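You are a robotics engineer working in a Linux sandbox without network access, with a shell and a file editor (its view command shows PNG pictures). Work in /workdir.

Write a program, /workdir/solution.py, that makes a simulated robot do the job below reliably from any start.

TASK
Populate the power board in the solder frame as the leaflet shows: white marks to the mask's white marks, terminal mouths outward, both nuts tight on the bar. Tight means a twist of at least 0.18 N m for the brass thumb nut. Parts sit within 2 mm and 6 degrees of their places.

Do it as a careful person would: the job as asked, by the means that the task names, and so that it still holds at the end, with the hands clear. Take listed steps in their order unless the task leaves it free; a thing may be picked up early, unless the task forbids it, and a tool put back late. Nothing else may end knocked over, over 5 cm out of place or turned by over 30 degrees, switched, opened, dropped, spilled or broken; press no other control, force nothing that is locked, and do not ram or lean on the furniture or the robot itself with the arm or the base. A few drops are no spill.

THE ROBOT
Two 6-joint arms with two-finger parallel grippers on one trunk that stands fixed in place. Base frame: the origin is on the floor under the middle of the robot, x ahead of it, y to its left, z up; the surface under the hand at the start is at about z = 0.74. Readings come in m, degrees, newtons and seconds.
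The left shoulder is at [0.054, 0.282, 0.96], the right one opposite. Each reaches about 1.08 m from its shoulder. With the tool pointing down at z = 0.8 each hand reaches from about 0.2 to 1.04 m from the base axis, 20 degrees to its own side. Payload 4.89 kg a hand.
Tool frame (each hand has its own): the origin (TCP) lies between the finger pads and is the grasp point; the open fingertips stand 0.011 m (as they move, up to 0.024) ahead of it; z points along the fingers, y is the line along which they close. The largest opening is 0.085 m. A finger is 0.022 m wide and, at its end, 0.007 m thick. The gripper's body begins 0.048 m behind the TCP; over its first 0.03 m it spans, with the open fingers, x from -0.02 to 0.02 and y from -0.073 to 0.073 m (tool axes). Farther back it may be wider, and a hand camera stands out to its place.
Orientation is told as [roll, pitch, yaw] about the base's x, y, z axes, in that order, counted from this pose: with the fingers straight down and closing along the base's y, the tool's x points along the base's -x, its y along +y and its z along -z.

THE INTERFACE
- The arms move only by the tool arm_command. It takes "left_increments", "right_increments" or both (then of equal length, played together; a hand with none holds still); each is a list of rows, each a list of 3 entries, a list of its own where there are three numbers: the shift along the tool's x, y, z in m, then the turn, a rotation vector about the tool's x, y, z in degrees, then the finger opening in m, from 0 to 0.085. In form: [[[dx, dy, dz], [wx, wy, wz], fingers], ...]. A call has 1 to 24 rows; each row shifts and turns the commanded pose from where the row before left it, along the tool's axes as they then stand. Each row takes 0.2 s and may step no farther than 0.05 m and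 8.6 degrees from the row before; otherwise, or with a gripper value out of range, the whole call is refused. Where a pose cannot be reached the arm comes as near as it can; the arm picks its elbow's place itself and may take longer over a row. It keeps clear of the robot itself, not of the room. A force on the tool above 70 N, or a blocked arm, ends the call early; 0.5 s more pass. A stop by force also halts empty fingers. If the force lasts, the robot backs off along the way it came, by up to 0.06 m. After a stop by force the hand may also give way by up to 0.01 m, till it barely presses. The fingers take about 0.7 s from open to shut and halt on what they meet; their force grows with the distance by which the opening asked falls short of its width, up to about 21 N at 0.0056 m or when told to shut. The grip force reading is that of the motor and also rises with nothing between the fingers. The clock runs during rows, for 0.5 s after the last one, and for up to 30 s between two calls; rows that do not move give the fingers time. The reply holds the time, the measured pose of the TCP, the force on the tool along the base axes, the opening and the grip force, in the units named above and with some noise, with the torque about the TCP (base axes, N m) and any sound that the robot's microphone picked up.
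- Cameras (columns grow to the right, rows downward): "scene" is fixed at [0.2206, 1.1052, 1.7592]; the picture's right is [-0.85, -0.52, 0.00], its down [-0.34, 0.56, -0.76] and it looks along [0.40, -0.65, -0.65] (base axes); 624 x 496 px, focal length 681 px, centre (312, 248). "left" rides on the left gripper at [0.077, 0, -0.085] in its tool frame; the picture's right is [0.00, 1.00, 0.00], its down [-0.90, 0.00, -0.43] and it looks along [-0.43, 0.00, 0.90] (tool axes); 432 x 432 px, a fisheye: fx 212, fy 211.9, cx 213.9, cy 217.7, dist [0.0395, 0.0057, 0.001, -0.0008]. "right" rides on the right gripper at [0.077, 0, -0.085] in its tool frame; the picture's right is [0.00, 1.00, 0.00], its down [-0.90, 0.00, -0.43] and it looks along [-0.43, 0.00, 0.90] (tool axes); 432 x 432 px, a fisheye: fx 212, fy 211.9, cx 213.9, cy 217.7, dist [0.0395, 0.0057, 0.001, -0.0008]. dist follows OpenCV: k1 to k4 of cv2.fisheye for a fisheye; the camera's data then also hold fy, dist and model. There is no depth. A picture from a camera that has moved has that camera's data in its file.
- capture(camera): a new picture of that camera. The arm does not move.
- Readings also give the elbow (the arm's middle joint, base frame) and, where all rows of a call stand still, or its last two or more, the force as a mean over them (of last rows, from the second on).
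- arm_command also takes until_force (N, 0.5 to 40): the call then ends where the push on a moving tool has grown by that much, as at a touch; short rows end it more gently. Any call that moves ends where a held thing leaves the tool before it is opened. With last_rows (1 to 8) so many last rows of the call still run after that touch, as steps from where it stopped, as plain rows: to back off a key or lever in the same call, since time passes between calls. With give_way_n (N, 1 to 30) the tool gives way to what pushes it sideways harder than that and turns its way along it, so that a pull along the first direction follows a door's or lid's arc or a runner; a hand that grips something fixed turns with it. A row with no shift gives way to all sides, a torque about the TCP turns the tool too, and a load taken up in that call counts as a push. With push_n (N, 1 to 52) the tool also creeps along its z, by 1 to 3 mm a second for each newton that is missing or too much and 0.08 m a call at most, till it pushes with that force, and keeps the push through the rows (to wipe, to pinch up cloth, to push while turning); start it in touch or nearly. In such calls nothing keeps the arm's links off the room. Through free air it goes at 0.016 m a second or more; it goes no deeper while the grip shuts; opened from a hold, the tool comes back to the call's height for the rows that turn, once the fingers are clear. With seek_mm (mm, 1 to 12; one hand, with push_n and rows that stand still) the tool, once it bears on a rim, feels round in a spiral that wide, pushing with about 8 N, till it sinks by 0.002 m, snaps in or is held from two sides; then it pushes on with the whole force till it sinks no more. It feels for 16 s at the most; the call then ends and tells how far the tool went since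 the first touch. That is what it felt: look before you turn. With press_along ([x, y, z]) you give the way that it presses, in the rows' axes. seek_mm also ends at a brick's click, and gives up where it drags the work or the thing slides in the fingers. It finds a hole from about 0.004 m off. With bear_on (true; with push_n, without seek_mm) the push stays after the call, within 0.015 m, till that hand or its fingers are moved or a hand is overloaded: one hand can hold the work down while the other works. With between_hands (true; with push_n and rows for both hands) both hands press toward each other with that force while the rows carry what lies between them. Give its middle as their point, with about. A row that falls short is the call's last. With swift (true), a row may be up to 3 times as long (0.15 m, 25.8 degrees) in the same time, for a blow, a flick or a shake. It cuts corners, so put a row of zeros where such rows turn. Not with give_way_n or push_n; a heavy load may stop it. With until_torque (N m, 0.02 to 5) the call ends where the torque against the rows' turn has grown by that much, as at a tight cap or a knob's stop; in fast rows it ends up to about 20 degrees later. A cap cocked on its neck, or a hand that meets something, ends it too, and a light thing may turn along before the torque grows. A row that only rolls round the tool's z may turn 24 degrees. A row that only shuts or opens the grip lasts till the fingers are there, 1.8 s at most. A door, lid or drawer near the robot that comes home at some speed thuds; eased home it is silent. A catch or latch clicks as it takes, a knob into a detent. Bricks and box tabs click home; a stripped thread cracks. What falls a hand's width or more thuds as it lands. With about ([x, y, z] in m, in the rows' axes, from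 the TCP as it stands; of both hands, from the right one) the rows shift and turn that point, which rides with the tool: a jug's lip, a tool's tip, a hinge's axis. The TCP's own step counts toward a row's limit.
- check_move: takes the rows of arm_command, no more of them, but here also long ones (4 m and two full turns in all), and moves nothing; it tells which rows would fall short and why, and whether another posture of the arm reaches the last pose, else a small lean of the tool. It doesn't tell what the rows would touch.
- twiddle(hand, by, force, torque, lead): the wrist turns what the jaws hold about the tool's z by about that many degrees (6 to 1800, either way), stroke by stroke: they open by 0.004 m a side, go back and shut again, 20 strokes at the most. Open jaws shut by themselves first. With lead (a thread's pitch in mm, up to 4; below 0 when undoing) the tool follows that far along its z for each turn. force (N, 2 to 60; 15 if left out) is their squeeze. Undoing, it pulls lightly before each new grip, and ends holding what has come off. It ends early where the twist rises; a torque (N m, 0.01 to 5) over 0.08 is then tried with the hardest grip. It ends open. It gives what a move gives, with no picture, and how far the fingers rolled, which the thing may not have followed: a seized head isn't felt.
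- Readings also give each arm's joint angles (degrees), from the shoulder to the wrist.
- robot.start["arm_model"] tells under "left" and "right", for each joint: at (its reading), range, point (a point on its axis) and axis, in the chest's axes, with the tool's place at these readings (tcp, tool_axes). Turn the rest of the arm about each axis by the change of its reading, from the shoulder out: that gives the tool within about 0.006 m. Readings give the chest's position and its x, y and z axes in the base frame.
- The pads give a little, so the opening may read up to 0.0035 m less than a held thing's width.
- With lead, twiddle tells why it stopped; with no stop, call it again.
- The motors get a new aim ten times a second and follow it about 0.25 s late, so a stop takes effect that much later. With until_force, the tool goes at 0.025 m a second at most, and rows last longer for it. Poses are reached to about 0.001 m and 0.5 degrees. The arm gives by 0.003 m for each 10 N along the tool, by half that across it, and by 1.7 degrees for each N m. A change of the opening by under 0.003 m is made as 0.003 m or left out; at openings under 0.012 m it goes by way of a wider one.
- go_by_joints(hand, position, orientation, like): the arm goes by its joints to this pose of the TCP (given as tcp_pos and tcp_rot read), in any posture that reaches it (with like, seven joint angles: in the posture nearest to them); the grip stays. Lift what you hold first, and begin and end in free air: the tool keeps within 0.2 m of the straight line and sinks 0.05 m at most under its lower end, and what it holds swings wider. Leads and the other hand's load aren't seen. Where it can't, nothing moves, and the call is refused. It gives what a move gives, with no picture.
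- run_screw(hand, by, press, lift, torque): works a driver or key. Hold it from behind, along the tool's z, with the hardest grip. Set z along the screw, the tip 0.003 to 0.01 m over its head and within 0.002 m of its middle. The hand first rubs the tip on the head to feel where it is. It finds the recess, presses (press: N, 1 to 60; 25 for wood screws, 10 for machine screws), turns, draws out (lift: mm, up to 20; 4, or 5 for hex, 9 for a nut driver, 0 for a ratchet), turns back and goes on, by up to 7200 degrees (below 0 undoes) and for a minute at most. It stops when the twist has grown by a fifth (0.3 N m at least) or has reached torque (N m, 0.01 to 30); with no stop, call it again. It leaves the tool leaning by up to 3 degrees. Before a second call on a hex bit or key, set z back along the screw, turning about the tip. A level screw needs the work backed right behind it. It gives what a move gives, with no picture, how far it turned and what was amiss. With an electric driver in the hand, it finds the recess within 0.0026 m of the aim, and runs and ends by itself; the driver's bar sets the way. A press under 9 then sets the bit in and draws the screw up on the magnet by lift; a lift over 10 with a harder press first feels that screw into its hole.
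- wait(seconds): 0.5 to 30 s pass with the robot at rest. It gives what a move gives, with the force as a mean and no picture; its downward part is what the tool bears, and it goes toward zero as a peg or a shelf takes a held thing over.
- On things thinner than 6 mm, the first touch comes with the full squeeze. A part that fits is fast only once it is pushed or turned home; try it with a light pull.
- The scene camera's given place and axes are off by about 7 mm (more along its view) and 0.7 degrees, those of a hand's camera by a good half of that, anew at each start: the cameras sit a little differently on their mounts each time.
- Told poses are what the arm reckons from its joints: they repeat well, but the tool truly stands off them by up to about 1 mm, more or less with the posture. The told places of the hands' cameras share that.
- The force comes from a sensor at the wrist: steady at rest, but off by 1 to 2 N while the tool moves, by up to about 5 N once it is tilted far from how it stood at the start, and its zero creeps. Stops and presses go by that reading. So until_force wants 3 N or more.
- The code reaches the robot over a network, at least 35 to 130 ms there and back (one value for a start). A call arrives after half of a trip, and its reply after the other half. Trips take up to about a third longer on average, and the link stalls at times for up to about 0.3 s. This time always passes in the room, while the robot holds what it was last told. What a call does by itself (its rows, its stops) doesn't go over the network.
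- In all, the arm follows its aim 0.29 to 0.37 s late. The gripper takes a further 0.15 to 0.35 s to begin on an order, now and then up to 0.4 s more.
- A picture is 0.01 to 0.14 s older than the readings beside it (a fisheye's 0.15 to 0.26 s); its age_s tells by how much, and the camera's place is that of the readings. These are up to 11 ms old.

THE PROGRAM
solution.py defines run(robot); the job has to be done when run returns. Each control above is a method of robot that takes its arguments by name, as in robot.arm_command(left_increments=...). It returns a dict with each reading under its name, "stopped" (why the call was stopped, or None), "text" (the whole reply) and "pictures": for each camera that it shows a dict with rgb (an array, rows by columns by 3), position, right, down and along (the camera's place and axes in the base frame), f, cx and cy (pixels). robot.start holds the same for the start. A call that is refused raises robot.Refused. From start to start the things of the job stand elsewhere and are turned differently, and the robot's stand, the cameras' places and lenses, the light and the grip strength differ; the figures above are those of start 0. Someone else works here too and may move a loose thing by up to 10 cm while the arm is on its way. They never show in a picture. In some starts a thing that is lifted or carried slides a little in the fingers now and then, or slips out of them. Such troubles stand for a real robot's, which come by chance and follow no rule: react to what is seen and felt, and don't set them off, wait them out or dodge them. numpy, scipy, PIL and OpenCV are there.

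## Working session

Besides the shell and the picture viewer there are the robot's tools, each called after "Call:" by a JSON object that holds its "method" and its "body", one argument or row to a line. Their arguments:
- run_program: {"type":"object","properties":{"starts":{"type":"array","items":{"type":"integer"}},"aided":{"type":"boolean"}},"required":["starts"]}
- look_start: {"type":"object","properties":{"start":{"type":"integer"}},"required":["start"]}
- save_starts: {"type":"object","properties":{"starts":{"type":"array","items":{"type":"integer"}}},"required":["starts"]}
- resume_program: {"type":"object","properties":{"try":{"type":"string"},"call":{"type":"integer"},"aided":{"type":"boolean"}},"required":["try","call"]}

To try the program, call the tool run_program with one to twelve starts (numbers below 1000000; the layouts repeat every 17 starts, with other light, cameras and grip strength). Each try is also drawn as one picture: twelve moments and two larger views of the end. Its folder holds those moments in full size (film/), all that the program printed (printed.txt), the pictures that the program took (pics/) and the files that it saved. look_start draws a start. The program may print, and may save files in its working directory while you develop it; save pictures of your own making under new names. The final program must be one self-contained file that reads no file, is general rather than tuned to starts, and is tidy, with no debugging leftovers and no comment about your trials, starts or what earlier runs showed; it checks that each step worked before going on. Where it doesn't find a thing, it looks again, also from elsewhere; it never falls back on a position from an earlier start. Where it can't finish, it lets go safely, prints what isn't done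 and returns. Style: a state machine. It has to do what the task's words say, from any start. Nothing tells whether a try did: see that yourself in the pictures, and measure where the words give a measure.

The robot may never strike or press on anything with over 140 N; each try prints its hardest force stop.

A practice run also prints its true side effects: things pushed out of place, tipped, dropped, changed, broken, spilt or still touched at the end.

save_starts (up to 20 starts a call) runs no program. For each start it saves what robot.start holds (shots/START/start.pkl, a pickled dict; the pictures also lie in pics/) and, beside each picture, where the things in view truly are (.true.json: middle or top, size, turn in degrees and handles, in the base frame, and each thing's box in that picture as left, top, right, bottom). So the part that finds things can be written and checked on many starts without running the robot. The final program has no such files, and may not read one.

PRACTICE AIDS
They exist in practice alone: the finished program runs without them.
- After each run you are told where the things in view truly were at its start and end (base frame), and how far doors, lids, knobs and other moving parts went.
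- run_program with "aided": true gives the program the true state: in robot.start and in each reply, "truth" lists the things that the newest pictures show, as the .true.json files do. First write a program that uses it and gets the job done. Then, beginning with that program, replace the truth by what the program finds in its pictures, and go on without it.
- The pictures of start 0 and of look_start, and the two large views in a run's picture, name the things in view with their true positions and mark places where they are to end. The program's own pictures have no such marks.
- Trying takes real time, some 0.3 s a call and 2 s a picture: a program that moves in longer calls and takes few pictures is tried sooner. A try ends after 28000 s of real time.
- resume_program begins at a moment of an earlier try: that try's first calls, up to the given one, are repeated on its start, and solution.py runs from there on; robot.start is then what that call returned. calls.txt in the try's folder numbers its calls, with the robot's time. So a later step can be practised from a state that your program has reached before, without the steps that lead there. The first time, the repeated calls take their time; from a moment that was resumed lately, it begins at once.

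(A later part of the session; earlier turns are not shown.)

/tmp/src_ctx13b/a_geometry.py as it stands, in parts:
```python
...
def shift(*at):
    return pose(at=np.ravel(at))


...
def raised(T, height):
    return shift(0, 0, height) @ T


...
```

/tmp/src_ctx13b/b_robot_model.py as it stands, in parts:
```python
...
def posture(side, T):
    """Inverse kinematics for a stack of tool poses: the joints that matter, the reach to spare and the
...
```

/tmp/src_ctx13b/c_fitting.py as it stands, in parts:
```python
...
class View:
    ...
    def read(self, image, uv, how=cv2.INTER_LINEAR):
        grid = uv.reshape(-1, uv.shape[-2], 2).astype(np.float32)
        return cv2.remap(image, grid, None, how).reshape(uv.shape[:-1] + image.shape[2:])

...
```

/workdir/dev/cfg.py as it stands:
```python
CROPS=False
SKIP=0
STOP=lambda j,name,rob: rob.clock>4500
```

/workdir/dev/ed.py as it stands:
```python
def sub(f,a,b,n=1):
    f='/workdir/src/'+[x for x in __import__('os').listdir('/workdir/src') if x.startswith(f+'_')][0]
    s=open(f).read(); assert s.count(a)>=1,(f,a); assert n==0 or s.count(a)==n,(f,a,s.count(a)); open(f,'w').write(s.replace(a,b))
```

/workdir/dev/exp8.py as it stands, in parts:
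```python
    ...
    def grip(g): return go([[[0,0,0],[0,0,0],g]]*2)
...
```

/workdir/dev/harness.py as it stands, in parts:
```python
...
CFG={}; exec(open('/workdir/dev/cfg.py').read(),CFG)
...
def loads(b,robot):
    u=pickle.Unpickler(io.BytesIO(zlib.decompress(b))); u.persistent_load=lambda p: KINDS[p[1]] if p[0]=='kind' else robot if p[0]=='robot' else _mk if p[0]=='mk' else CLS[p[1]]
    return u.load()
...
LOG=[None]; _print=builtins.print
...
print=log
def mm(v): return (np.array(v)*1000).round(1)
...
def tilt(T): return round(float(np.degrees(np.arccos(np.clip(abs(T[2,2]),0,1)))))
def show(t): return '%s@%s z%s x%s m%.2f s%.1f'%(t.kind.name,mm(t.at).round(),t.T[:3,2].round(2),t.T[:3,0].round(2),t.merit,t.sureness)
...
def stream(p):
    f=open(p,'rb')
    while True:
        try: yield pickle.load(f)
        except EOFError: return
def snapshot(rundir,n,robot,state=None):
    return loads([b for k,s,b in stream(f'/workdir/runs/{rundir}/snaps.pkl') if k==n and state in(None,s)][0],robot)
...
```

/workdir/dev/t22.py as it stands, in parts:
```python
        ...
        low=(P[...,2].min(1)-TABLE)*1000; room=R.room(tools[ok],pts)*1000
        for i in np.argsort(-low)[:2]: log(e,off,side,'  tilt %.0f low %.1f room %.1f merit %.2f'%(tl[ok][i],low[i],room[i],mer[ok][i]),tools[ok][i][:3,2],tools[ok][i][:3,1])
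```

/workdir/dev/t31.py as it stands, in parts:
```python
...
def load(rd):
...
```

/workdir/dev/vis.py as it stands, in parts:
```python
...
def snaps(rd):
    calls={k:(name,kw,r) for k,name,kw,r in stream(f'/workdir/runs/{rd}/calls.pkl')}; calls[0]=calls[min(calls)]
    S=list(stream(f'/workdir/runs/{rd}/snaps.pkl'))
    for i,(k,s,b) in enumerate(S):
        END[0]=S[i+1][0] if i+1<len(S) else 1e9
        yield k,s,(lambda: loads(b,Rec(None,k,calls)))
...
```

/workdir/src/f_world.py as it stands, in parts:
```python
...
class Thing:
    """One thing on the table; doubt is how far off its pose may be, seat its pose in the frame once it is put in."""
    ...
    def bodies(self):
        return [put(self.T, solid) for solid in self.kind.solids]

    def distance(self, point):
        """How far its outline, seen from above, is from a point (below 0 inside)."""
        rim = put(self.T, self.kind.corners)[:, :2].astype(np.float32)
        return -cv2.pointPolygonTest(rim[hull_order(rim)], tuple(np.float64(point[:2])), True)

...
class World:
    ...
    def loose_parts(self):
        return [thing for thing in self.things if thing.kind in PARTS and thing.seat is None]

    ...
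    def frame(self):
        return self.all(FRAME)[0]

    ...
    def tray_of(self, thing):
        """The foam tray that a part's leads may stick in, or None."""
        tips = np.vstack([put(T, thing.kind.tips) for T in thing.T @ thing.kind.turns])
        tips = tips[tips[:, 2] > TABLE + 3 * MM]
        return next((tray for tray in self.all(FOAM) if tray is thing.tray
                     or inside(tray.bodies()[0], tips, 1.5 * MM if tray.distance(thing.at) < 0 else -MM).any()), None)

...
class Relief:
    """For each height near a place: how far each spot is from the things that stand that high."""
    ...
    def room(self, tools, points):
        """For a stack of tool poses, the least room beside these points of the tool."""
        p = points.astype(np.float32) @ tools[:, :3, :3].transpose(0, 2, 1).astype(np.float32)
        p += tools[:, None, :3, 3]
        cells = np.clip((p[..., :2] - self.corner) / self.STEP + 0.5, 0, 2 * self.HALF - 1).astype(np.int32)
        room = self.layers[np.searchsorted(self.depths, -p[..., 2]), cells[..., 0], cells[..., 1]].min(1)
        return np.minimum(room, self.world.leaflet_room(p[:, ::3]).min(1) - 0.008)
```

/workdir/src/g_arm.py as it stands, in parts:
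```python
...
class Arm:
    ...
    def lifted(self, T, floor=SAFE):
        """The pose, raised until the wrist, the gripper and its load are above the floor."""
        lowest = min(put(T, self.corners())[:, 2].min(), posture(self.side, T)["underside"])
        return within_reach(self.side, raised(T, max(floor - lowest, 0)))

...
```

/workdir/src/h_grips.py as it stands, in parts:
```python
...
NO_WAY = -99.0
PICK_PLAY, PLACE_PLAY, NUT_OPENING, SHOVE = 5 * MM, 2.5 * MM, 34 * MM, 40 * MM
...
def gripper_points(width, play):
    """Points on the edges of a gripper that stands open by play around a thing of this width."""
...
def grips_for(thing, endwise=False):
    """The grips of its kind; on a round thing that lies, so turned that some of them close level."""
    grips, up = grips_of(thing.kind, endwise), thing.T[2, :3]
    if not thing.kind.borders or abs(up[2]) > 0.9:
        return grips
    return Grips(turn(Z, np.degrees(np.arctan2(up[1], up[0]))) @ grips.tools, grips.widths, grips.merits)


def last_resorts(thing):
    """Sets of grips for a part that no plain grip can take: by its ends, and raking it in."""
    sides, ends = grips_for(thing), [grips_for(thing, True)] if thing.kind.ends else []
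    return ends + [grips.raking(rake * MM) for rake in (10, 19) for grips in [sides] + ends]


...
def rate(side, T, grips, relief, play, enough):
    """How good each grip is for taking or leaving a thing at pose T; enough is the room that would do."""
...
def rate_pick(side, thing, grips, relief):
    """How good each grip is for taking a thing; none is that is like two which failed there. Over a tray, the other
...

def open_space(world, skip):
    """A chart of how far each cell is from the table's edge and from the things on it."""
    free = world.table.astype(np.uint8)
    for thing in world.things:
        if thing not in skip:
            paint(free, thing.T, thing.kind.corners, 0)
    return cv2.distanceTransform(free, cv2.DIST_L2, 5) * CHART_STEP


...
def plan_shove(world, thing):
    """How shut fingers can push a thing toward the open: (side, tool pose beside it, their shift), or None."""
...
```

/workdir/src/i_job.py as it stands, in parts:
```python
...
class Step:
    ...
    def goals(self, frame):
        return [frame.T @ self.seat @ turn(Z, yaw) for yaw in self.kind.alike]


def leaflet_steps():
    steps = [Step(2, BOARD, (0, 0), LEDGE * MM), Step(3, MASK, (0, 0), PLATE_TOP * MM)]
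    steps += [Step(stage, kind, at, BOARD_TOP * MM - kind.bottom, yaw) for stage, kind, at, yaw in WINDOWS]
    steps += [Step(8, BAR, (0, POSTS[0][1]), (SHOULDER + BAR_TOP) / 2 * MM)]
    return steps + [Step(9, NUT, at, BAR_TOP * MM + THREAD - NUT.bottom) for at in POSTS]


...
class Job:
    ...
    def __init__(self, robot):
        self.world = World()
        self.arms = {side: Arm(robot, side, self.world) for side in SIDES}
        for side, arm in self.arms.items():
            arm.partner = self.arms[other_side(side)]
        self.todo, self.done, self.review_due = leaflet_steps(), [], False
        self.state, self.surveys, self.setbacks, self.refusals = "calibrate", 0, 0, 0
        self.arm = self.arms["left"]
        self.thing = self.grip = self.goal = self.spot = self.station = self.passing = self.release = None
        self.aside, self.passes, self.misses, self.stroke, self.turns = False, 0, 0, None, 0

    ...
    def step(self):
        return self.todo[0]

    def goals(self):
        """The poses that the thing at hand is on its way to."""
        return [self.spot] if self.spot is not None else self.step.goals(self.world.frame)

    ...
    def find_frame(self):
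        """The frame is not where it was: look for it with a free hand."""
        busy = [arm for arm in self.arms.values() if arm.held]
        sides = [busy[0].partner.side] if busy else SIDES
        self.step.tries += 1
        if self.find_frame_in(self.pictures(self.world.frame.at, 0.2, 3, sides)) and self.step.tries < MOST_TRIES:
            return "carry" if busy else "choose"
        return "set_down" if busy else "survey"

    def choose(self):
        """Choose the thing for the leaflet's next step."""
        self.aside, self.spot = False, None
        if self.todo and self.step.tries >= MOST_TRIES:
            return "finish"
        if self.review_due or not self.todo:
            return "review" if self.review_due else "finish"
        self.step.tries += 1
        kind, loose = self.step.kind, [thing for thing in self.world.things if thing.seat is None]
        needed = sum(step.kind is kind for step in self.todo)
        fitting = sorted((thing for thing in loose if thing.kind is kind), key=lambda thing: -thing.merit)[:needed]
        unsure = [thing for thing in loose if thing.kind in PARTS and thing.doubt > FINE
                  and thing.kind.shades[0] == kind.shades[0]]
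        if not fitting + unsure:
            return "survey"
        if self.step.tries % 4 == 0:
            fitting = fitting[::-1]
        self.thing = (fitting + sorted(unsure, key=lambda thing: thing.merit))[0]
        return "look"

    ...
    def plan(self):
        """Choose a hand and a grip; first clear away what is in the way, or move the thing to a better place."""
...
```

```bash
cd /workdir; cat /tmp/d2.py; python3 /tmp/d2.py 044_start112 422; python3 /tmp/d2.py 035_start27 486; sed -n 391,393p runs/035_start27/log.txt; sed -n 311,313p runs/023_start10/log.txt
```

```text
exec(open('/workdir/dev/harness.py').read()); LOG[0]=io.StringIO()
import sys; CFG.pop('STOP')
rd,n=sys.argv[1],int(sys.argv[2])
j=snapshot(rd,n,None,'plan'); w=j.world; t=j.thing; _print(show(t),'leaflet room',mm(w.leaflet_room(t.at[None])),six(w.leaflet),'edge',mm(open_space(w,w.things)[chart_cells(t.at)]))
for o in w.things:
    if o is not t and o.distance(t.at)<.07: _print('  near',show(o),'d',mm(o.distance(t.at)),'doubt',mm(o.doubt))
rel=Relief(w,t.at,t)
for name,g in [('sides',grips_for(t))]+[('lr%d'%i,g) for i,g in enumerate(last_resorts(t))]:
    for side in SIDES:
        a=rate(side,t.T,g,None,PICK_PLAY,4*MM); b=rate_pick(side,t,g,rel); k=np.flatnonzero(a>-50)
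        tools=t.T@g.tools[k]; room=np.array([rel.room(T[None],gripper_points(wd,PICK_PLAY))[0] for T,wd in zip(tools,g.widths[k])]); lf=np.array([w.leaflet_room(put(T,gripper_points(wd,PICK_PLAY))).min() for T,wd in zip(tools,g.widths[k])])
        _print(name,side,len(g.tools),'reach',len(k),'free',(b>-50).sum(),'best room',mm(np.sort(room)[-3:]) if len(k) else '', 'leaf ok',(lf>.008).sum())
purple capacitor@[1017.   14.  749.] z[-0.15 -0.99 -0.01] x[-0.89  0.13  0.45] m1.88 s0.6 leaflet room [63.4] [1073.   37.  740.    0.    0.  -84.] edge 56.0
  near frame@[894.  90. 741.] z[ 0.   -0.01  1.  ] x[-0.   -1.   -0.01] m1.00 s0.0 d 39.3 doubt 0.8
  near mask@[894.  90. 754.] z[ 0.   -0.01  1.  ] x[-0.   -1.   -0.01] m1.00 s9.0 d 55.4 doubt 0.2
  near board@[894.  90. 749.] z[ 0.   -0.01  1.  ] x[-0.   -1.   -0.01] m1.00 s9.0 d 59.4 doubt 0.2
sides left 25514 reach 440 free 0 best room [-12. -12. -12.] leaf ok 440
sides right 25514 reach 268 free 0 best room [-12. -12. -12.] leaf ok 268
lr0 left 960 reach 21 free 0 best room [-0.2 -0.2 -0.2] leaf ok 21
lr0 right 960 reach 0 free 0 best room  leaf ok 0
lr1 left 51028 reach 874 free 0 best room [-0.8  7.4  7.4] leaf ok 874
lr1 right 51028 reach 498 free 0 best room [-0.8 -0.8 -0.8] leaf ok 498
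lr2 left 1920 reach 42 free 0 best room [-0.2 -0.2 -0.2] leaf ok 42
lr2 right 1920 reach 2 free 0 best room [-12. -12.] leaf ok 2
lr3 left 51028 reach 956 free 0 best room [-0.2 -0.2 -0.2] leaf ok 956
lr3 right 51028 reach 540 free 0 best room [12. 12. 12.] leaf ok 540
lr4 left 1920 reach 45 free 0 best room [-0.2 -0.2 -0.2] leaf ok 45
lr4 right 1920 reach 12 free 0 best room [-12. -12. -12.] leaf ok 12
purple capacitor@[1016.   13.  749.] z[-0.15 -0.99 -0.01] x[-0.89  0.13  0.44] m1.89 s0.5 leaflet room [63.9] [1073.   33.  740.    0.    0.  -84.] edge 58.0
  near frame@[892.  89. 741.] z[ 0. -0.  1.] x[-0.01 -1.   -0.  ] m1.00 s0.0 d 40.3 doubt 0.8
  near mask@[893.  89. 754.] z[ 0. -0.  1.] x[-0.01 -1.   -0.  ] m1.00 s9.0 d 56.3 doubt 0.2
  near board@[893.  89. 749.] z[ 0. -0.  1.] x[-0.01 -1.   -0.  ] m1.00 s9.0 d 60.3 doubt 0.2
sides left 25514 reach 450 free 0 best room [-12. -12. -12.] leaf ok 450
sides right 25514 reach 282 free 0 best room [-12. -12. -12.] leaf ok 282
lr0 left 960 reach 21 free 0 best room [-0.2 -0.2 -0.2] leaf ok 21
lr0 right 960 reach 0 free 0 best room  leaf ok 0
lr1 left 51028 reach 888 free 0 best room [7.4 9.4 9.4] leaf ok 888
lr1 right 51028 reach 548 free 0 best room [1.2 8.3 8.3] leaf ok 548
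lr2 left 1920 reach 43 free 0 best room [-0.2 -0.2 -0.2] leaf ok 43
lr2 right 1920 reach 2 free 0 best room [-12. -12.] leaf ok 2
lr3 left 51028 reach 958 free 0 best room [-0.2 -0.2 -0.2] leaf ok 958
lr3 right 51028 reach 590 free 0 best room [12. 12. 12.] leaf ok 590
lr4 left 1920 reach 45 free 0 best room [-0.2 -0.2 -0.2] leaf ok 45
lr4 right 1920 reach 18 free 1 best room [-12.   -0.2  11.2] leaf ok 18
#486 t1193 PLAN purple capacitor
    plan right tilt 45 w [31.5] merit [1.23] spot [710.   20.  749.1]
#486 t1193 PICK purple capacitor
#410 t873 PLAN purple capacitor
    plan right tilt 45 w [31.5] merit [1.19] spot [720.    0.  749.3]
#411 t883 PICK purple capacitor
```

```bash
cd /workdir; cat dev/ed.py; grep -n "def rate_pick" -A8 src/h_grips.py | head -12; cat > /tmp/e1.py <<'EOF'
exec(open('/workdir/dev/ed.py').read())
sub('h','''def open_space(world, skip):''','''def hemmed_in(world, thing, steps):
    """Would a part near the frame be out of reach of the plain grips, once these steps are done up to its own?"""
    later, last = World(), max((k for k, step in enumerate(steps) if step.kind is thing.kind), default=0)
    later.things = [world.frame] + [Thing(step.kind, step.goals(world.frame)[0], SEATED) for step in steps[:last]]
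    return last > 0 and world.frame.distance(thing.at) < 0.12 and not world.tray_of(thing) and all(
        rate(side, thing.T, grips_for(thing), Relief(later, thing.at), PICK_PLAY, MM).max() < NO_WAY / 2
        for side in SIDES)


def open_space(world, skip):''')
sub('i','''        self.step.tries += 1
        kind, loose = self.step.kind''','''        if self.step.kind in PARTS and self.early is None:
            self.early = [part for part in self.world.loose_parts() if hemmed_in(self.world, part, self.todo)]
        while self.early:
            self.thing, self.aside, self.step.tries = self.early.pop(), True, 0
            if self.thing in self.world.things:
                return "look"
        self.aside = False
        self.step.tries += 1
        kind, loose = self.step.kind''')
sub('i','''        """Choose the thing for the leaflet's next step."""
''','''        """Choose the thing for the leaflet's next step; before the frame fills, fetch what it would hem in."""
''')
sub('i','''        self.todo, self.done, self.review_due = leaflet_steps(), [], False''','''        self.todo, self.done, self.early, self.review_due = leaflet_steps(), [], None, False''')
EOF
python3 /tmp/e1.py; echo 'Job.early=[]' >> dev/harness.py
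cat > /tmp/d6.py <<'EOF'
exec(open('/workdir/dev/harness.py').read()); LOG[0]=io.StringIO()
import sys; CFG.pop('STOP')
for rd in sys.argv[1:]:
    for k,s,b in stream(f'/workdir/runs/{rd}/snaps.pkl'):
        if s=='choose':
            j=loads(b,None)
            if j.todo and j.step.kind in PARTS: break
    t0=time.time()
    _print(rd,int(rd.split('start')[1])%17,k,[(p.kind.name,mm(p.at).round(), round(j.world.frame.distance(p.at),3)) for p in j.world.loose_parts() if hemmed_in(j.world,p,j.todo)],'%.1fs'%(time.time()-t0))
EOF
python3 /tmp/d6.py $(ls runs | grep -E '^04[34]')
```

```text
def sub(f,a,b,n=1):
    f='/workdir/src/'+[x for x in __import__('os').listdir('/workdir/src') if x.startswith(f+'_')][0]
    s=open(f).read(); assert s.count(a)>=1,(f,a); assert n==0 or s.count(a)==n,(f,a,s.count(a)); open(f,'w').write(s.replace(a,b))
176:def rate_pick(side, thing, grips, relief):
177-    """How good each grip is for taking a thing; none is that is like two which failed there. Over a tray, the other
178-    hand must be able to hold that down."""
179-    value = np.min([rate(side, thing.T, grips, relief, PICK_PLAY + more, 4 * MM)
180-                    for more in {0.0, grips.rake, 2 * grips.rake}], 0)
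181-    tools = thing.T @ grips.tools
182-    failures = sum((np.linalg.norm(tools[:, :3, 3] - T[:3, 3], axis=1) < 0.025) & (abs(tools[:, :3, 1] @ T[:3, 1]) > 0.9)
183-                   for T in relief.world.failed_grips)
184-    value[failures >= 2] = NO_WAY
043_start100 15 131 [] 4.6s
043_start101 16 117 [] 2.1s
043_start102 0 122 [] 3.1s
043_start103 1 93 [] 2.1s
043_start104 2 119 [] 0.6s
043_start106 4 99 [('purple capacitor', array([1030.,   -7.,  749.]), 0.053)] 1.8s
043_start107 5 93 [] 1.0s
043_start108 6 114 [] 0.5s
044_start109 7 92 [] 1.1s
044_start110 8 100 [] 0.8s
044_start111 9 94 [] 0.8s
044_start112 10 140 [('purple capacitor', array([1018.,   13.,  749.]), 0.039)] 1.8s
044_start113 11 112 [] 0.7s
044_start114 12 93 [('film capacitor', array([958., 111., 745.]), 0.037)] 1.7s
044_start115 13 159 [] 1.8s
044_start116 14 94 [] 1.2s
```

```bash
cd /workdir; cat > /tmp/d7.py <<'EOF'
exec(open('/workdir/dev/harness.py').read()); LOG[0]=io.StringIO()
import sys; CFG.pop('STOP')
Arm.park=lambda a: None
for rd in sys.argv[1:]:
    for k,s,b in stream(f'/workdir/runs/{rd}/snaps.pkl'):
        if s=='choose':
            j=loads(b,None)
            if j.todo and j.step.kind in PARTS: break
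    for a in j.arms.values(): a.robot=type('R',(),dict(n=0,clock=0))()
    j.early=None; st=j.choose(); t0=time.time()
    for o in j.world.things: o.doubt=min(o.doubt,FINE)
    r=j.plan()
    _print(rd,st,show(j.thing),j.aside,r,j.arm.side,j.spot is not None and mm(j.spot[:3,3]),r=='pick' and (tilt(j.thing.T@j.grip.tools[0]),j.grip.widths,j.grip.merits,j.grip.rake),'%.1fs'%(time.time()-t0))
EOF
python3 /tmp/d7.py 043_start106 044_start112 044_start114 035_start27; grep -n -A2 "PLAN purple" runs/043_start106/log.txt | head; for d in runs/*; do s=${d##*start}; if [ $((s % 17)) -eq 12 ]; then echo $d; grep -n -A2 "PLAN film" $d/log.txt | head -12; fi; done
```

```text
043_start106 look purple capacitor@[1030.   -7.  749.] z[-0.1  -0.99  0.  ] x[ 0.99 -0.1  -0.  ] m1.58 s0.3 True pick left [760.   0. 749.] (45, array([0.032]), array([1.227]), 0.0) 1.5s
044_start112 look purple capacitor@[1018.   13.  749.] z[-0.16 -0.99 -0.  ] x[-0.87  0.14  0.47] m1.76 s0.6 True shove right False False 1.4s
044_start114 look film capacitor@[958. 111. 745.] z[-0.26 -0.97  0.  ] x[ 0.97 -0.26 -0.  ] m1.88 s1.7 True shove right False False 1.3s
035_start27 look purple capacitor@[1017.   14.  749.] z[-0.16 -0.99  0.  ] x[-0.89  0.14  0.42] m1.69 s0.3 True shove right False False 1.3s
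467:#578 t1295 PLAN purple capacitor
468-    plan right tilt 1 w [18.] merit [0.74] spot None
469-#579 t1300 PICK purple capacitor
--
515:#636 t1421 PLAN purple capacitor
516-    plan left tilt 18 w [18.] merit [1.16] spot None
517-#636 t1421 PICK purple capacitor
--
534:#667 t1510 PLAN purple capacitor
535-#667 t1510 SHOVE purple capacitor
runs/034_start12
216:#231 t562 PLAN film capacitor
217-    plan left tilt 14 w [26.5] merit [1.27] spot [660.   80.  746.3]
218-#231 t562 PICK film capacitor
--
232:#252 t628 PLAN film capacitor
233-    plan left tilt 3 w [27.] merit [1.42] spot None
234-#252 t628 PICK film capacitor
--
261:#289 t701 PLAN film capacitor
262-    plan right tilt 2 w [27.] merit [1.23] spot None
263-#289 t701 PICK film capacitor
runs/036_start29
runs/044_start114
```

```bash
cd /workdir; cat > /tmp/d8.py <<'EOF'
exec(open('/workdir/dev/harness.py').read()); LOG[0]=io.StringIO()
import sys; CFG.pop('STOP')
Arm.park=lambda a: None
for rd in sys.argv[1:]:
    for k,s,b in stream(f'/workdir/runs/{rd}/snaps.pkl'):
        if s=='choose':
            j=loads(b,None)
            if j.todo and j.step.kind in PARTS: break
    for a in j.arms.values(): a.robot=type('R',(),dict(n=0,clock=0))()
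    j.early=None; st=j.choose(); t0=time.time(); w=j.world; t=j.thing
    for o in j.world.things: o.doubt=min(o.doubt,FINE)
    _print(rd,show(t),[(o.kind.name,mm(o.at).round(),mm(o.distance(t.at))) for o in w.things if o.distance(t.at)<.12 and o is not t])
    rel=Relief(w,t.at,t)
    for name,g in [('sides',grips_for(t))]+[('lr%d'%i,g) for i,g in enumerate(last_resorts(t))]:
      for side in SIDES:
        a=rate(side,t.T,g,None,PICK_PLAY,4*MM); b=rate_pick(side,t,g,rel); k=np.flatnonzero(a>-50)
        tools=t.T@g.tools[k]; room=np.array([rel.room(T[None],gripper_points(wd,PICK_PLAY))[0] for T,wd in zip(tools,g.widths[k])])
        _print(name,side,len(g.tools),'reach',len(k),'free',(b>-50).sum(),'best room',mm(np.sort(room)[-3:]) if len(k) else '')
    p=plan_shove(w,t); _print('shove',p and (p[0],mm(p[1][:3,3]).round(),p[1][:3,2].round(2),mm(p[2]).round()))
EOF
python3 /tmp/d8.py 044_start112 044_start114; sed -n 530,560p runs/043_start106/log.txt | cut -c1-200
```

```text
044_start112 purple capacitor@[1018.   13.  749.] z[-0.16 -0.99 -0.  ] x[-0.87  0.14  0.47] m1.76 s0.6 [('frame', array([894.,  89., 740.]), np.float64(39.3)), ('mask', array([894.,  89., 753.]), np.float64(55.3)), ('board', array([894.,  89., 748.]), np.float64(59.3))]
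sides left 25514 reach 422 free 0 best room [-12. -12. -12.]
sides right 25514 reach 266 free 0 best room [-12. -12. -12.]
lr0 left 960 reach 21 free 0 best room [-0.2 -0.2 -0.2]
lr0 right 960 reach 0 free 0 best room 
lr1 left 51028 reach 874 free 0 best room [-0.8 -0.8 -0.8]
lr1 right 51028 reach 518 free 0 best room [ 9.2 10.2 10.2]
lr2 left 1920 reach 43 free 0 best room [-0.2 -0.2 -0.2]
lr2 right 1920 reach 0 free 0 best room 
lr3 left 51028 reach 934 free 0 best room [12. 12. 12.]
lr3 right 51028 reach 544 free 0 best room [12. 12. 12.]
lr4 left 1920 reach 45 free 0 best room [-0.2 -0.2 -0.2]
lr4 right 1920 reach 10 free 0 best room [-12. -12. -12.]
shove None
044_start114 film capacitor@[958. 111. 745.] z[-0.26 -0.97  0.  ] x[ 0.97 -0.26 -0.  ] m1.88 s1.7 [('frame', array([837.,  62., 740.]), np.float64(37.1)), ('mask', array([837.,  62., 753.]), np.float64(53.1)), ('board', array([837.,  62., 748.]), np.float64(57.1)), ('transformer', array([960., 240., 757.]), np.float64(108.2))]
sides left 5072 reach 0 free 0 best room 
sides right 5072 reach 0 free 0 best room 
lr0 left 1376 reach 89 free 0 best room [-12. -12. -12.]
lr0 right 1376 reach 0 free 0 best room 
lr1 left 10144 reach 0 free 0 best room 
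lr1 right 10144 reach 26 free 0 best room [-12. -12. -12.]
lr2 left 2752 reach 178 free 0 best room [-12. -12. -12.]
lr2 right 2752 reach 0 free 0 best room 
lr3 left 10144 reach 0 free 0 best room 
lr3 right 10144 reach 66 free 0 best room [-0.8 -0.8 -0.8]
lr4 left 2752 reach 178 free 0 best room [-12. -12. -12.]
lr4 right 2752 reach 0 free 0 best room 
shove None
Step 6: the purple capacitor is in its place.
#654 t1481 CHOOSE purple capacitor
#654 t1481 LOOK purple capacitor
    identify purple [1032.   -4.] purple capacitor@[1029.   -7.  749.] z[-0.09 -1.   -0.  ] x[ 1.   -0.09 -0.02] m1.63 s0.1
#667 t1510 PLAN purple capacitor
#667 t1510 SHOVE purple capacitor
#667 t1510 CHOOSE purple capacitor
#667 t1510 LOOK purple capacitor
    identify purple [1032.   -2.] purple capacitor@[1030.   -7.  749.] z[-0.11 -0.99  0.  ] x[ 0.99 -0.11  0.02] m1.72 s0.3
#684 t1547 PLAN purple capacitor
    plan left tilt 45 w [31.5] merit [1.14] spot [770.  -10.  749.2]
#684 t1547 PICK purple capacitor
    confirm True [ 0.5 -0.1 -0.3]
    feel short -0.0
    shut True gap 32.5 width 31.5 F [-0.5 -0.1  1.2]
    fit_grip left 1 share 0.93 move [-2.5  0.6  3. ] [ 0.3 -5.2  0.6] off [0. 0. 0.] gap 32.5
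#691 t1560 CARRY purple capacitor
#691 t1560 PUT_ASIDE purple capacitor
    fit_grip left 1 share 0.91 move [ 1.7 -0.3 -3.6] [ 0.4  1.3 -0.3] off [0. 0. 0.] gap 32.5
    #695 left {'until_force': 3.0} F[0.0, -0.7, 1.6] row 19 (left hand): the force on the tool changed by as much as was asked; the commanded pose now lies on the row's line, as far along as the tool 
    feel short 2.3 3.0
#697 t1573 LOOK_AGAIN purple capacitor
#697 t1573 LOOK purple capacitor
    identify purple [770. -10.] purple capacitor@[769. -11. 749.] z[ 0.8  -0.61 -0.  ] x[ 0.6   0.79 -0.09] m1.72 s0.4
    identify black [842.  58.] None
#710 t1603 PLAN purple capacitor
    plan right tilt 1 w [18.] merit [0.86] spot None
#710 t1603 PICK purple capacitor
    confirm True [ 0.3 -0.1 -0.2]
    feel short -0.0
    shut True gap 17.8 width 18.0 F [-0.5  0.5 -0.4]
```

```bash
cd /workdir; sed -n 1,140p src/d_kinds.py
```

```text
# ---------------------------------------------------------------- what the things look like (sizes in mm)

LEAD = 4.5
WHITE, DARK = (1, 1, 1), (-1, -1, -1)
HALF_TURNS = [np.eye(4), turn(Z, 180), turn(X, 180), turn(Y, 180)]
BOX_RESTS = [np.eye(4), turn(X, 90), turn(Y, 90)]


def brick(width, depth, height, at=(0, 0, 0)):
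    return block((-width / 2, width / 2), (-depth / 2, depth / 2), (-height / 2, height / 2)) + at


def slab(width, depth, z0, z1, at=(0, 0)):
    return brick(width, depth, z1 - z0, (*at, (z0 + z1) / 2))


class Cue:
    """A sign of how a thing is turned: some spots are lighter than others by about step (below 0: are not)."""

    def __init__(self, light, dark, normal, step=60.0, image="light", slack=-0.2):
        self.light, self.dark = np.array(light) * MM, np.array(dark) * MM
        self.normal, self.step, self.image, self.slack = np.array(normal, float), step, image, slack
        self.middle = self.light.mean(0)

    def judge(self, views, T):
        """For a stack of poses: near 1 where the sign shows, below 0 where it should show and does not."""
        total, weights = 0.0, 0.25
        for view in views:
            ray = view.eye - T[:, :3, :3] @ self.middle - T[:, :3, 3]
            weight = np.clip(np.sum(unit(ray) * (T[:, :3, :3] @ self.normal), 1) + self.slack, 0, 0.5)
            weight *= np.minimum(0.16 / np.linalg.norm(ray, axis=1), 1.2) ** 2
            levels = []
            for spots in (self.light, self.dark):
                uv = view.project(put_each(T, spots))
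                clear = view.clear(uv)
                weight = weight * np.clip(2 * clear.mean(1) - 1, 0, 1)
                levels.append(np.sum(view.read(view.map(self.image), uv) * clear, 1) / np.maximum(clear.sum(1), 1))
            rise = (levels[0] - levels[1]) / self.step
            total = total + weight * (np.clip(rise if self.step > 0 else 0.8 - abs(rise), -0.3, 1.3) - 0.3)
            weights = weights + weight
        return total / weights


class Stripe:
    """A white stripe on a round thing, about its -x: on a ring of spots it spans half degrees to either side."""

    STEP = 3
    TURNS = [flip @ turn(Z, angle) for flip in HALF_TURNS[::2] for angle in range(0, 360, 3)]

    def __init__(self, radius, heights, half, on_top=False):
        outward = around(np.arange(180.0, 540, self.STEP))[:, None]
        self.spots = (outward * radius + np.array(heights)[:, None] * Z) * MM
        self.normals, self.half = outward * 0 + Z if on_top else outward, round(half / self.STEP)

    def judge(self, views, T):
        """Like a cue's, for a pose in all TURNS."""
        return np.concatenate([self.votes(views, base) for base in T[::len(self.spots)]])

    def votes(self, views, T):
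        def ahead(values, steps):
            return np.array([np.roll(values, -k) for k in steps])

        spots, total, weights = put(T, self.spots), 0.0, 0.25
        for view in views:
            uv, ray = view.project(spots), view.eye - spots
            clear = view.clear(uv)
            light = np.sum(view.read(view.map("light"), uv) * clear, 1) / np.maximum(clear.sum(1), 1)
            seen = np.mean(clear * np.clip(np.sum(unit(ray) * (self.normals @ T[:3, :3].T), 2) - 0.45, 0, 0.4), 1)
            seen *= min(0.16 / np.linalg.norm(ray.mean((0, 1))), 1.2) ** 2
            for side in (1, -1):
                within, beyond = (side * (self.half + way * np.arange(1, 5)) for way in (-1, 1))
                rise = np.log(ahead(light, within).mean(0) + 15) - np.log(ahead(light, beyond).mean(0) + 15)
                weight = ahead(seen, np.r_[within[:2], beyond[:2]]).min(0)
                weight *= ahead(seen, [within[3], beyond[3]]).min(0) > 0
                total, weights = total + weight * (np.clip(rise / 1.1, -0.3, 1.8) - 0.3), weights + weight
            dark = ahead(seen * np.clip((70 - light) / 30, 0, 1), range(2 - self.half, self.half - 1)).mean(0)
            total, weights = total - 2 * dark, weights + dark
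        return total / weights


class Border:
    """A straight border of white print: its ends, the way out of the white, and its face's normal."""

    def __init__(self, start, end, outward, normal):
        self.points, self.outward, self.normal = np.linspace(start, end, 16) * MM, outward, normal
        self.slack, self.steepest = ((-1, -0.5, 0, 0.5, 1), 0.3) if normal[2] else ((0,), 0.5)

    def contrast(self, view, T):
        """For a stack of poses: from 0 to 1, how sharply the picture steps from white to dark along the border."""
        def pixels(step):
            return view.project(put_each(T, self.points + step * self.outward))

        uv, light = pixels(0.0), view.map("light")
        along = unit(uv[:, -1:] - uv[:, :1])
        out = along[..., ::-1] * [1, -1]
        out = out * np.sign(np.sum(out * (pixels(MM) - uv), -1, keepdims=True))
        ray = unit(view.eye - T[:, :3, :3] @ self.points.mean(0) - T[:, :3, 3])
        facing = np.sum(ray * (T[:, :3, :3] @ self.normal), 1)
        seen = view.clear(uv) * np.clip((facing - self.steepest) * 12, 0, 1)[:, None]
        deep = view.read(light, pixels(-1.8 * MM))
        rises = [np.minimum(view.read(light, uv + (k - 0.8) * out), 1.3 * deep) - view.read(light, uv + (k + 0.8) * out)
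                 for k in self.slack]
        return np.max([np.mean(seen * np.sqrt(np.clip(rise - 8, 0, 150) / 150), 1) for rise in rises], 0)


def lead_cue(leads, bottom):
    on = np.array([[x, y, bottom - z] for x, y in leads for z in (2.0, 2.8, 3.6)])
    return Cue(on, np.vstack([on + 3.5 * X, on - 3.5 * X]), -Z, 25.0, "ridge", 0.25)


def band_cue(width, depth, top):
    across = np.linspace(-0.35, 0.35, 5) * depth
    return Cue(block(np.array([2.2, 3.8]) - width / 2, across, [top]),
               block([7.6 - width / 2, width / 2 - 1.8], across, [top]), Z, 0.7, "shade")


class Kind:
    """A sort of thing.

    solids: its convex pieces, with their shades; edges: what shows in a picture;
    colour: its colour names; pale: those of its print and its glints;
    turns: the turns that keep its outline, told apart by the cues; rests: how it may lie on a table;
    borders: the print that tells a round thing's turn more finely;
    faces: for each closing direction of a grip, the solid that the pads bear on (ends: the same for top and leads);
    alike: the turns about its upright axis that make no difference.
    """

    def __init__(self, name, colour, solids, edges=None, cues=(), turns=HALF_TURNS[:2], rests=BOX_RESTS[:1],
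                 faces=(), leads=(), borders=(), pale="", alike=(0,), shades=None):
        self.name, self.colour, self.cues, self.rests = name, colour, cues, rests
        self.printed = " ".join([colour] + [word + "?" for word in pale.split()])
        self.shades = shades or [colour.split()[0]] * len(solids)
        self.solids = [solid * MM for solid in solids]
        self.edges, self.borders = edges or [Body(solid) for solid in solids], list(borders)
        self.turns, self.alike, self.leads = np.array(turns), alike, leads
        self.faces = [(around(angle), solid * MM) for angle, solid in faces]
        corners = np.vstack(self.solids)
        self.bottom, self.top = corners[:, 2].min(), corners[:, 2].max()
```

```bash
cd /workdir; cat > /tmp/d9.py <<'EOF'
exec(open('/workdir/dev/harness.py').read()); LOG[0]=io.StringIO()
import sys; CFG.pop('STOP')
j=snapshot('044_start112',422,None,'plan'); w=j.world; t=j.thing
for empty in (0,1):
    if empty: w.things=[o for o in w.things if o.kind in LARGE or o.seat is None]
    rel=Relief(w,t.at,t); g=last_resorts(t)[0]
    _print(show(t),[ (b[:,2].min().round(3),b[:,2].max().round(3)) for b in w.all(MASK)[0].bodies()],[ (b[:,2].min().round(3),b[:,2].max().round(3)) for b in w.all(FRAME)[0].bodies()],[ (b[:,2].min().round(3),b[:,2].max().round(3)) for b in w.all(BOARD)[0].bodies()])
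    for side in SIDES:
        tools=t.T@g.tools; q=posture(side,tools); q2=posture(side,raised(tools,.03)); tl=np.degrees(np.arccos(-tools[:,2,2]))
        for k in np.flatnonzero((q['spare']>-0.005)&(tl<76)&(tools[:,0,2]>0)&(tools[:,2,0]>0))[::3]:
            P=gripper_points(g.widths[k],PICK_PLAY); r=np.array([rel.room(shift(p)[None],np.zeros((1,3)))[0] for p in put(tools[k],P[::3])])
            _print(side,'tilt %.0f spare %.0f/%.0f roll %.0f nod %.0f swing %.0f under %.0f'%(tl[k],q['spare'][k]*1e3,q2['spare'][k]*1e3,q['roll'][k],q['nod'][k],q['swing'][k],q['underside'][k]*1e3),'merit %.2f'%g.merits[k],'room',mm(r.min()),mm(P[::3][np.argmin(r)]).round(),mm(put(tools[k],P[::3])[np.argmin(r)]).round())
EOF
python3 /tmp/d9.py | awk 'NR<90'; python3 - <<'EOF'
import pickle
s=pickle.load(open('/workdir/shots/0/start.pkl','rb'))
for j in s['arm_model']['left']['joints'] if 'joints' in s['arm_model']['left'] else [s['arm_model']['left']]: print(j)
EOF
```

```text
purple capacitor@[1017.   14.  749.] z[-0.15 -0.99 -0.01] x[-0.89  0.13  0.45] m1.88 s0.6 [(np.float64(0.753), np.float64(0.76)), (np.float64(0.769), np.float64(0.789))] [(np.float64(0.74), np.float64(0.749)), (np.float64(0.741), np.float64(0.75)), (np.float64(0.74), np.float64(0.75)), (np.float64(0.74), np.float64(0.75)), (np.float64(0.74), np.float64(0.754)), (np.float64(0.741), np.float64(0.755)), (np.float64(0.74), np.float64(0.755)), (np.float64(0.74), np.float64(0.755)), (np.float64(0.74), np.float64(0.761)), (np.float64(0.74), np.float64(0.761)), (np.float64(0.755), np.float64(0.779)), (np.float64(0.753), np.float64(0.778)), (np.float64(0.779), np.float64(0.801)), (np.float64(0.778), np.float64(0.799)), (np.float64(0.754), np.float64(0.766)), (np.float64(0.753), np.float64(0.765))] [(np.float64(0.749), np.float64(0.752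)), (np.float64(0.751), np.float64(0.783))]
left tilt 30 spare 6/7 roll -173 nod 30 swing 4 under 863 merit 1.09 room -12.0 [-11. -25.  21.] [1006.   44.  739.]
left tilt 30 spare 0/1 roll -174 nod 30 swing 4 under 853 merit 1.24 room -12.0 [-11. -25.  14.] [1008.   43.  735.]
left tilt 30 spare -0/0 roll -174 nod 30 swing 4 under 859 merit 1.31 room -12.0 [-11. -25.  21.] [1012.   42.  735.]
left tilt 30 spare -2/-1 roll -174 nod 30 swing 4 under 864 merit 1.30 room -12.0 [-11. -25.  21.] [1014.   42.  741.]
left tilt 30 spare -5/-4 roll -174 nod 30 swing 4 under 866 merit 1.27 room -12.0 [-11. -21.  24.] [1018.   37.  740.]
left tilt 45 spare 31/34 roll -175 nod 45 swing 6 under 794 merit 1.23 room -12.0 [-11. -25.   7.] [1004.   44.  740.]
left tilt 45 spare 32/35 roll -175 nod 45 swing 6 under 799 merit 1.27 room -12.0 [-11. -25.  21.] [1014.   42.  736.]
left tilt 45 spare 32/35 roll -175 nod 45 swing 6 under 804 merit 1.24 room -12.0 [-11. -21.  24.] [1015.   37.  739.]
left tilt 45 spare 22/26 roll -175 nod 45 swing 6 under 796 merit 1.34 room -12.0 [-11. -25.  14.] [1018.   42.  737.]
left tilt 45 spare 24/27 roll -175 nod 45 swing 6 under 802 merit 1.30 room -12.0 [-11. -25.  21.] [1022.   41.  739.]
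left tilt 45 spare 24/27 roll -175 nod 45 swing 6 under 808 merit 1.20 room 12.0 [ -58.  -20. -140.] [876.  57. 825.]
left tilt 60 spare 42/48 roll -176 nod 60 swing 8 under 727 merit 1.10 room -12.0 [-11. -25.   7.] [1001.   44.  740.]
left tilt 60 spare 30/37 roll -176 nod 60 swing 8 under 721 merit 1.23 room -12.0 [-58. -20. -88.] [906.  54. 740.]
left tilt 60 spare 34/40 roll -176 nod 60 swing 8 under 727 merit 1.31 room -12.0 [-11. -25.   7.] [1009.   43.  740.]
left tilt 60 spare 37/42 roll -176 nod 60 swing 8 under 733 merit 1.30 room -12.0 [-11. -25.  21.] [1019.   41.  738.]
left tilt 60 spare 38/44 roll -176 nod 60 swing 8 under 738 merit 1.22 room -0.8 [-18. -32. -26.] [976.  55. 761.]
left tilt 60 spare 27/33 roll -176 nod 60 swing 8 under 731 merit 1.31 room -12.0 [-11. -25.  14.] [1023.   41.  740.]
left tilt 60 spare 31/36 roll -176 nod 60 swing 8 under 737 merit 1.23 room -0.8 [-18.  29. -29.] [971.  -6. 761.]
left tilt 75 spare 18/27 roll -178 nod 75 swing 9 under 652 merit 1.20 room -12.0 [ -58.  -20. -140.] [854.  62. 726.]
left tilt 75 spare 21/30 roll -178 nod 75 swing 9 under 657 merit 1.23 room -12.0 [ -58.  -20. -140.] [852.  62. 731.]
left tilt 75 spare 10/18 roll -178 nod 75 swing 9 under 654 merit 1.31 room -12.0 [ -58.  -20. -140.] [864.  60. 728.]
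left tilt 75 spare 15/23 roll -178 nod 75 swing 9 under 659 merit 1.35 room -12.0 [ -58.  -20. -140.] [860.  61. 733.]
left tilt 75 spare 19/27 roll -178 nod 75 swing 9 under 664 merit 1.28 room -12.0 [ -58.  -20. -140.] [857.  61. 738.]
left tilt 75 spare 22/30 roll -178 nod 75 swing 9 under 668 merit 1.11 room -12.0 [-58. -20. -88.] [905.  54. 729.]
left tilt 75 spare 10/19 roll -178 nod 75 swing 9 under 665 merit 1.23 room -12.0 [ -58.  -20. -140.] [867.  60. 739.]
right tilt 45 spare -0/3 roll -156 nod 41 swing 21 under 804 merit 1.12 room -12.0 [-11. -25.  14.] [1004.   44.  740.]
right tilt 45 spare -2/1 roll -156 nod 41 swing 21 under 806 merit 1.23 room -12.0 [-11. -25.  21.] [1012.   43.  738.]
right tilt 60 spare -1/5 roll -162 nod 56 swing 28 under 731 merit 1.10 room -12.0 [-11. -25.   7.] [1001.   44.  740.]
right tilt 60 spare -4/1 roll -162 nod 56 swing 27 under 733 merit 1.28 room -12.0 [-11. -25.  14.] [1011.   43.  738.]
right tilt 60 spare -3/2 roll -162 nod 56 swing 27 under 741 merit 1.22 room -0.8 [-18. -32. -26.] [976.  55. 761.]
purple capacitor@[1017.   14.  749.] z[-0.15 -0.99 -0.01] x[-0.89  0.13  0.45] m1.88 s0.6 [(np.float64(0.753), np.float64(0.76)), (np.float64(0.769), np.float64(0.789))] [(np.float64(0.74), np.float64(0.749)), (np.float64(0.741), np.float64(0.75)), (np.float64(0.74), np.float64(0.75)), (np.float64(0.74), np.float64(0.75)), (np.float64(0.74), np.float64(0.754)), (np.float64(0.741), np.float64(0.755)), (np.float64(0.74), np.float64(0.755)), (np.float64(0.74), np.float64(0.755)), (np.float64(0.74), np.float64(0.761)), (np.float64(0.74), np.float64(0.761)), (np.float64(0.755), np.float64(0.779)), (np.float64(0.753), np.float64(0.778)), (np.float64(0.779), np.float64(0.801)), (np.float64(0.778), np.float64(0.799)), (np.float64(0.754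), np.float64(0.766)), (np.float64(0.753), np.float64(0.765))] [(np.float64(0.749), np.float64(0.752)), (np.float64(0.751), np.float64(0.783))]
left tilt 30 spare 6/7 roll -173 nod 30 swing 4 under 863 merit 1.09 room -12.0 [-11. -25.  21.] [1006.   44.  739.]
left tilt 30 spare 0/1 roll -174 nod 30 swing 4 under 853 merit 1.24 room -12.0 [-11. -25.  14.] [1008.   43.  735.]
left tilt 30 spare -0/0 roll -174 nod 30 swing 4 under 859 merit 1.31 room -12.0 [-11. -25.  21.] [1012.   42.  735.]
left tilt 30 spare -2/-1 roll -174 nod 30 swing 4 under 864 merit 1.30 room -12.0 [-11. -25.  21.] [1014.   42.  741.]
left tilt 30 spare -5/-4 roll -174 nod 30 swing 4 under 866 merit 1.27 room -12.0 [-11. -21.  24.] [1018.   37.  740.]
left tilt 45 spare 31/34 roll -175 nod 45 swing 6 under 794 merit 1.23 room -12.0 [-11. -25.   7.] [1004.   44.  740.]
left tilt 45 spare 32/35 roll -175 nod 45 swing 6 under 799 merit 1.27 room -12.0 [-11. -25.  21.] [1014.   42.  736.]
left tilt 45 spare 32/35 roll -175 nod 45 swing 6 under 804 merit 1.24 room -12.0 [-11. -21.  24.] [1015.   37.  739.]
left tilt 45 spare 22/26 roll -175 nod 45 swing 6 under 796 merit 1.34 room -12.0 [-11. -25.  14.] [1018.   42.  737.]
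left tilt 45 spare 24/27 roll -175 nod 45 swing 6 under 802 merit 1.30 room -12.0 [-11. -25.  21.] [1022.   41.  739.]
left tilt 45 spare 24/27 roll -175 nod 45 swing 6 under 808 merit 1.20 room 12.0 [ -58.  -20. -140.] [876.  57. 825.]
left tilt 60 spare 42/48 roll -176 nod 60 swing 8 under 727 merit 1.10 room -12.0 [-11. -25.   7.] [1001.   44.  740.]
left tilt 60 spare 30/37 roll -176 nod 60 swing 8 under 721 merit 1.23 room -12.0 [-58. -20. -88.] [906.  54. 740.]
left tilt 60 spare 34/40 roll -176 nod 60 swing 8 under 727 merit 1.31 room -12.0 [-11. -25.   7.] [1009.   43.  740.]
left tilt 60 spare 37/42 roll -176 nod 60 swing 8 under 733 merit 1.30 room -12.0 [-11. -25.  21.] [1019.   41.  738.]
left tilt 60 spare 38/44 roll -176 nod 60 swing 8 under 738 merit 1.22 room -0.8 [-18. -32. -26.] [976.  55. 761.]
left tilt 60 spare 27/33 roll -176 nod 60 swing 8 under 731 merit 1.31 room -12.0 [-11. -25.  14.] [1023.   41.  740.]
left tilt 60 spare 31/36 roll -176 nod 60 swing 8 under 737 merit 1.23 room -0.8 [-18.  29. -29.] [971.  -6. 761.]
left tilt 75 spare 18/27 roll -178 nod 75 swing 9 under 652 merit 1.20 room -12.0 [ -58.  -20. -140.] [854.  62. 726.]
left tilt 75 spare 21/30 roll -178 nod 75 swing 9 under 657 merit 1.23 room -12.0 [ -58.  -20. -140.] [852.  62. 731.]
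left tilt 75 spare 10/18 roll -178 nod 75 swing 9 under 654 merit 1.31 room -12.0 [ -58.  -20. -140.] [864.  60. 728.]
left tilt 75 spare 15/23 roll -178 nod 75 swing 9 under 659 merit 1.35 room -12.0 [ -58.  -20. -140.] [860.  61. 733.]
left tilt 75 spare 19/27 roll -178 nod 75 swing 9 under 664 merit 1.28 room -12.0 [ -58.  -20. -140.] [857.  61. 738.]
left tilt 75 spare 22/30 roll -178 nod 75 swing 9 under 668 merit 1.11 room -12.0 [-58. -20. -88.] [905.  54. 729.]
left tilt 75 spare 10/19 roll -178 nod 75 swing 9 under 665 merit 1.23 room -12.0 [ -58.  -20. -140.] [867.  60. 739.]
right tilt 45 spare -0/3 roll -156 nod 41 swing 21 under 804 merit 1.12 room -12.0 [-11. -25.  14.] [1004.   44.  740.]
right tilt 45 spare -2/1 roll -156 nod 41 swing 21 under 806 merit 1.23 room -12.0 [-11. -25.  21.] [1012.   43.  738.]
right tilt 60 spare -1/5 roll -162 nod 56 swing 28 under 731 merit 1.10 room -12.0 [-11. -25.   7.] [1001.   44.  740.]
right tilt 60 spare -4/1 roll -162 nod 56 swing 27 under 733 merit 1.28 room -12.0 [-11. -25.  14.] [1011.   43.  738.]
right tilt 60 spare -3/2 roll -162 nod 56 swing 27 under 741 merit 1.22 room -0.8 [-18. -32. -26.] [976.  55. 761.]
{'at': [2.39, 3.8, 0.0, 101.64, 105.44, 90.03, 2.41], 'range': [[-170.0, 170.0], [-95.0, 112.0], [0.0, 0.0], [2.0, 164.0], [-66.0, 273.0], [-170.0, 170.0], [-175.0, 175.0]], 'point': [[0.06, 0.42, 0.0], [0.0542, 0.2821, 0.0], [0.0542, 0.2821, 0.0], [0.0879, 0.4118, 0.4241], [0.4654, 0.3961, 0.3197], [0.4601, 0.2692, 0.3197], [0.56, 0.2651, 0.2197]], 'axis': [[0.0, 0.0, -1.0], [0.0417, 0.9991, 0.0], [0.0, 0.0, 0.0], [0.0417, 0.9991, 0.0], [-0.0417, -0.9991, 0.0], [0.9991, -0.0417, 0.0], [0.0, -0.0005, 1.0]], 'slides': [False, False, False, False, False, False, False], 'tcp': [0.56, 0.2651, 0.0776], 'tool_axes':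 [[-1.0, -0.0003, 0.0], [-0.0003, 1.0, 0.0005], [0.0, 0.0005, -1.0]]}
```

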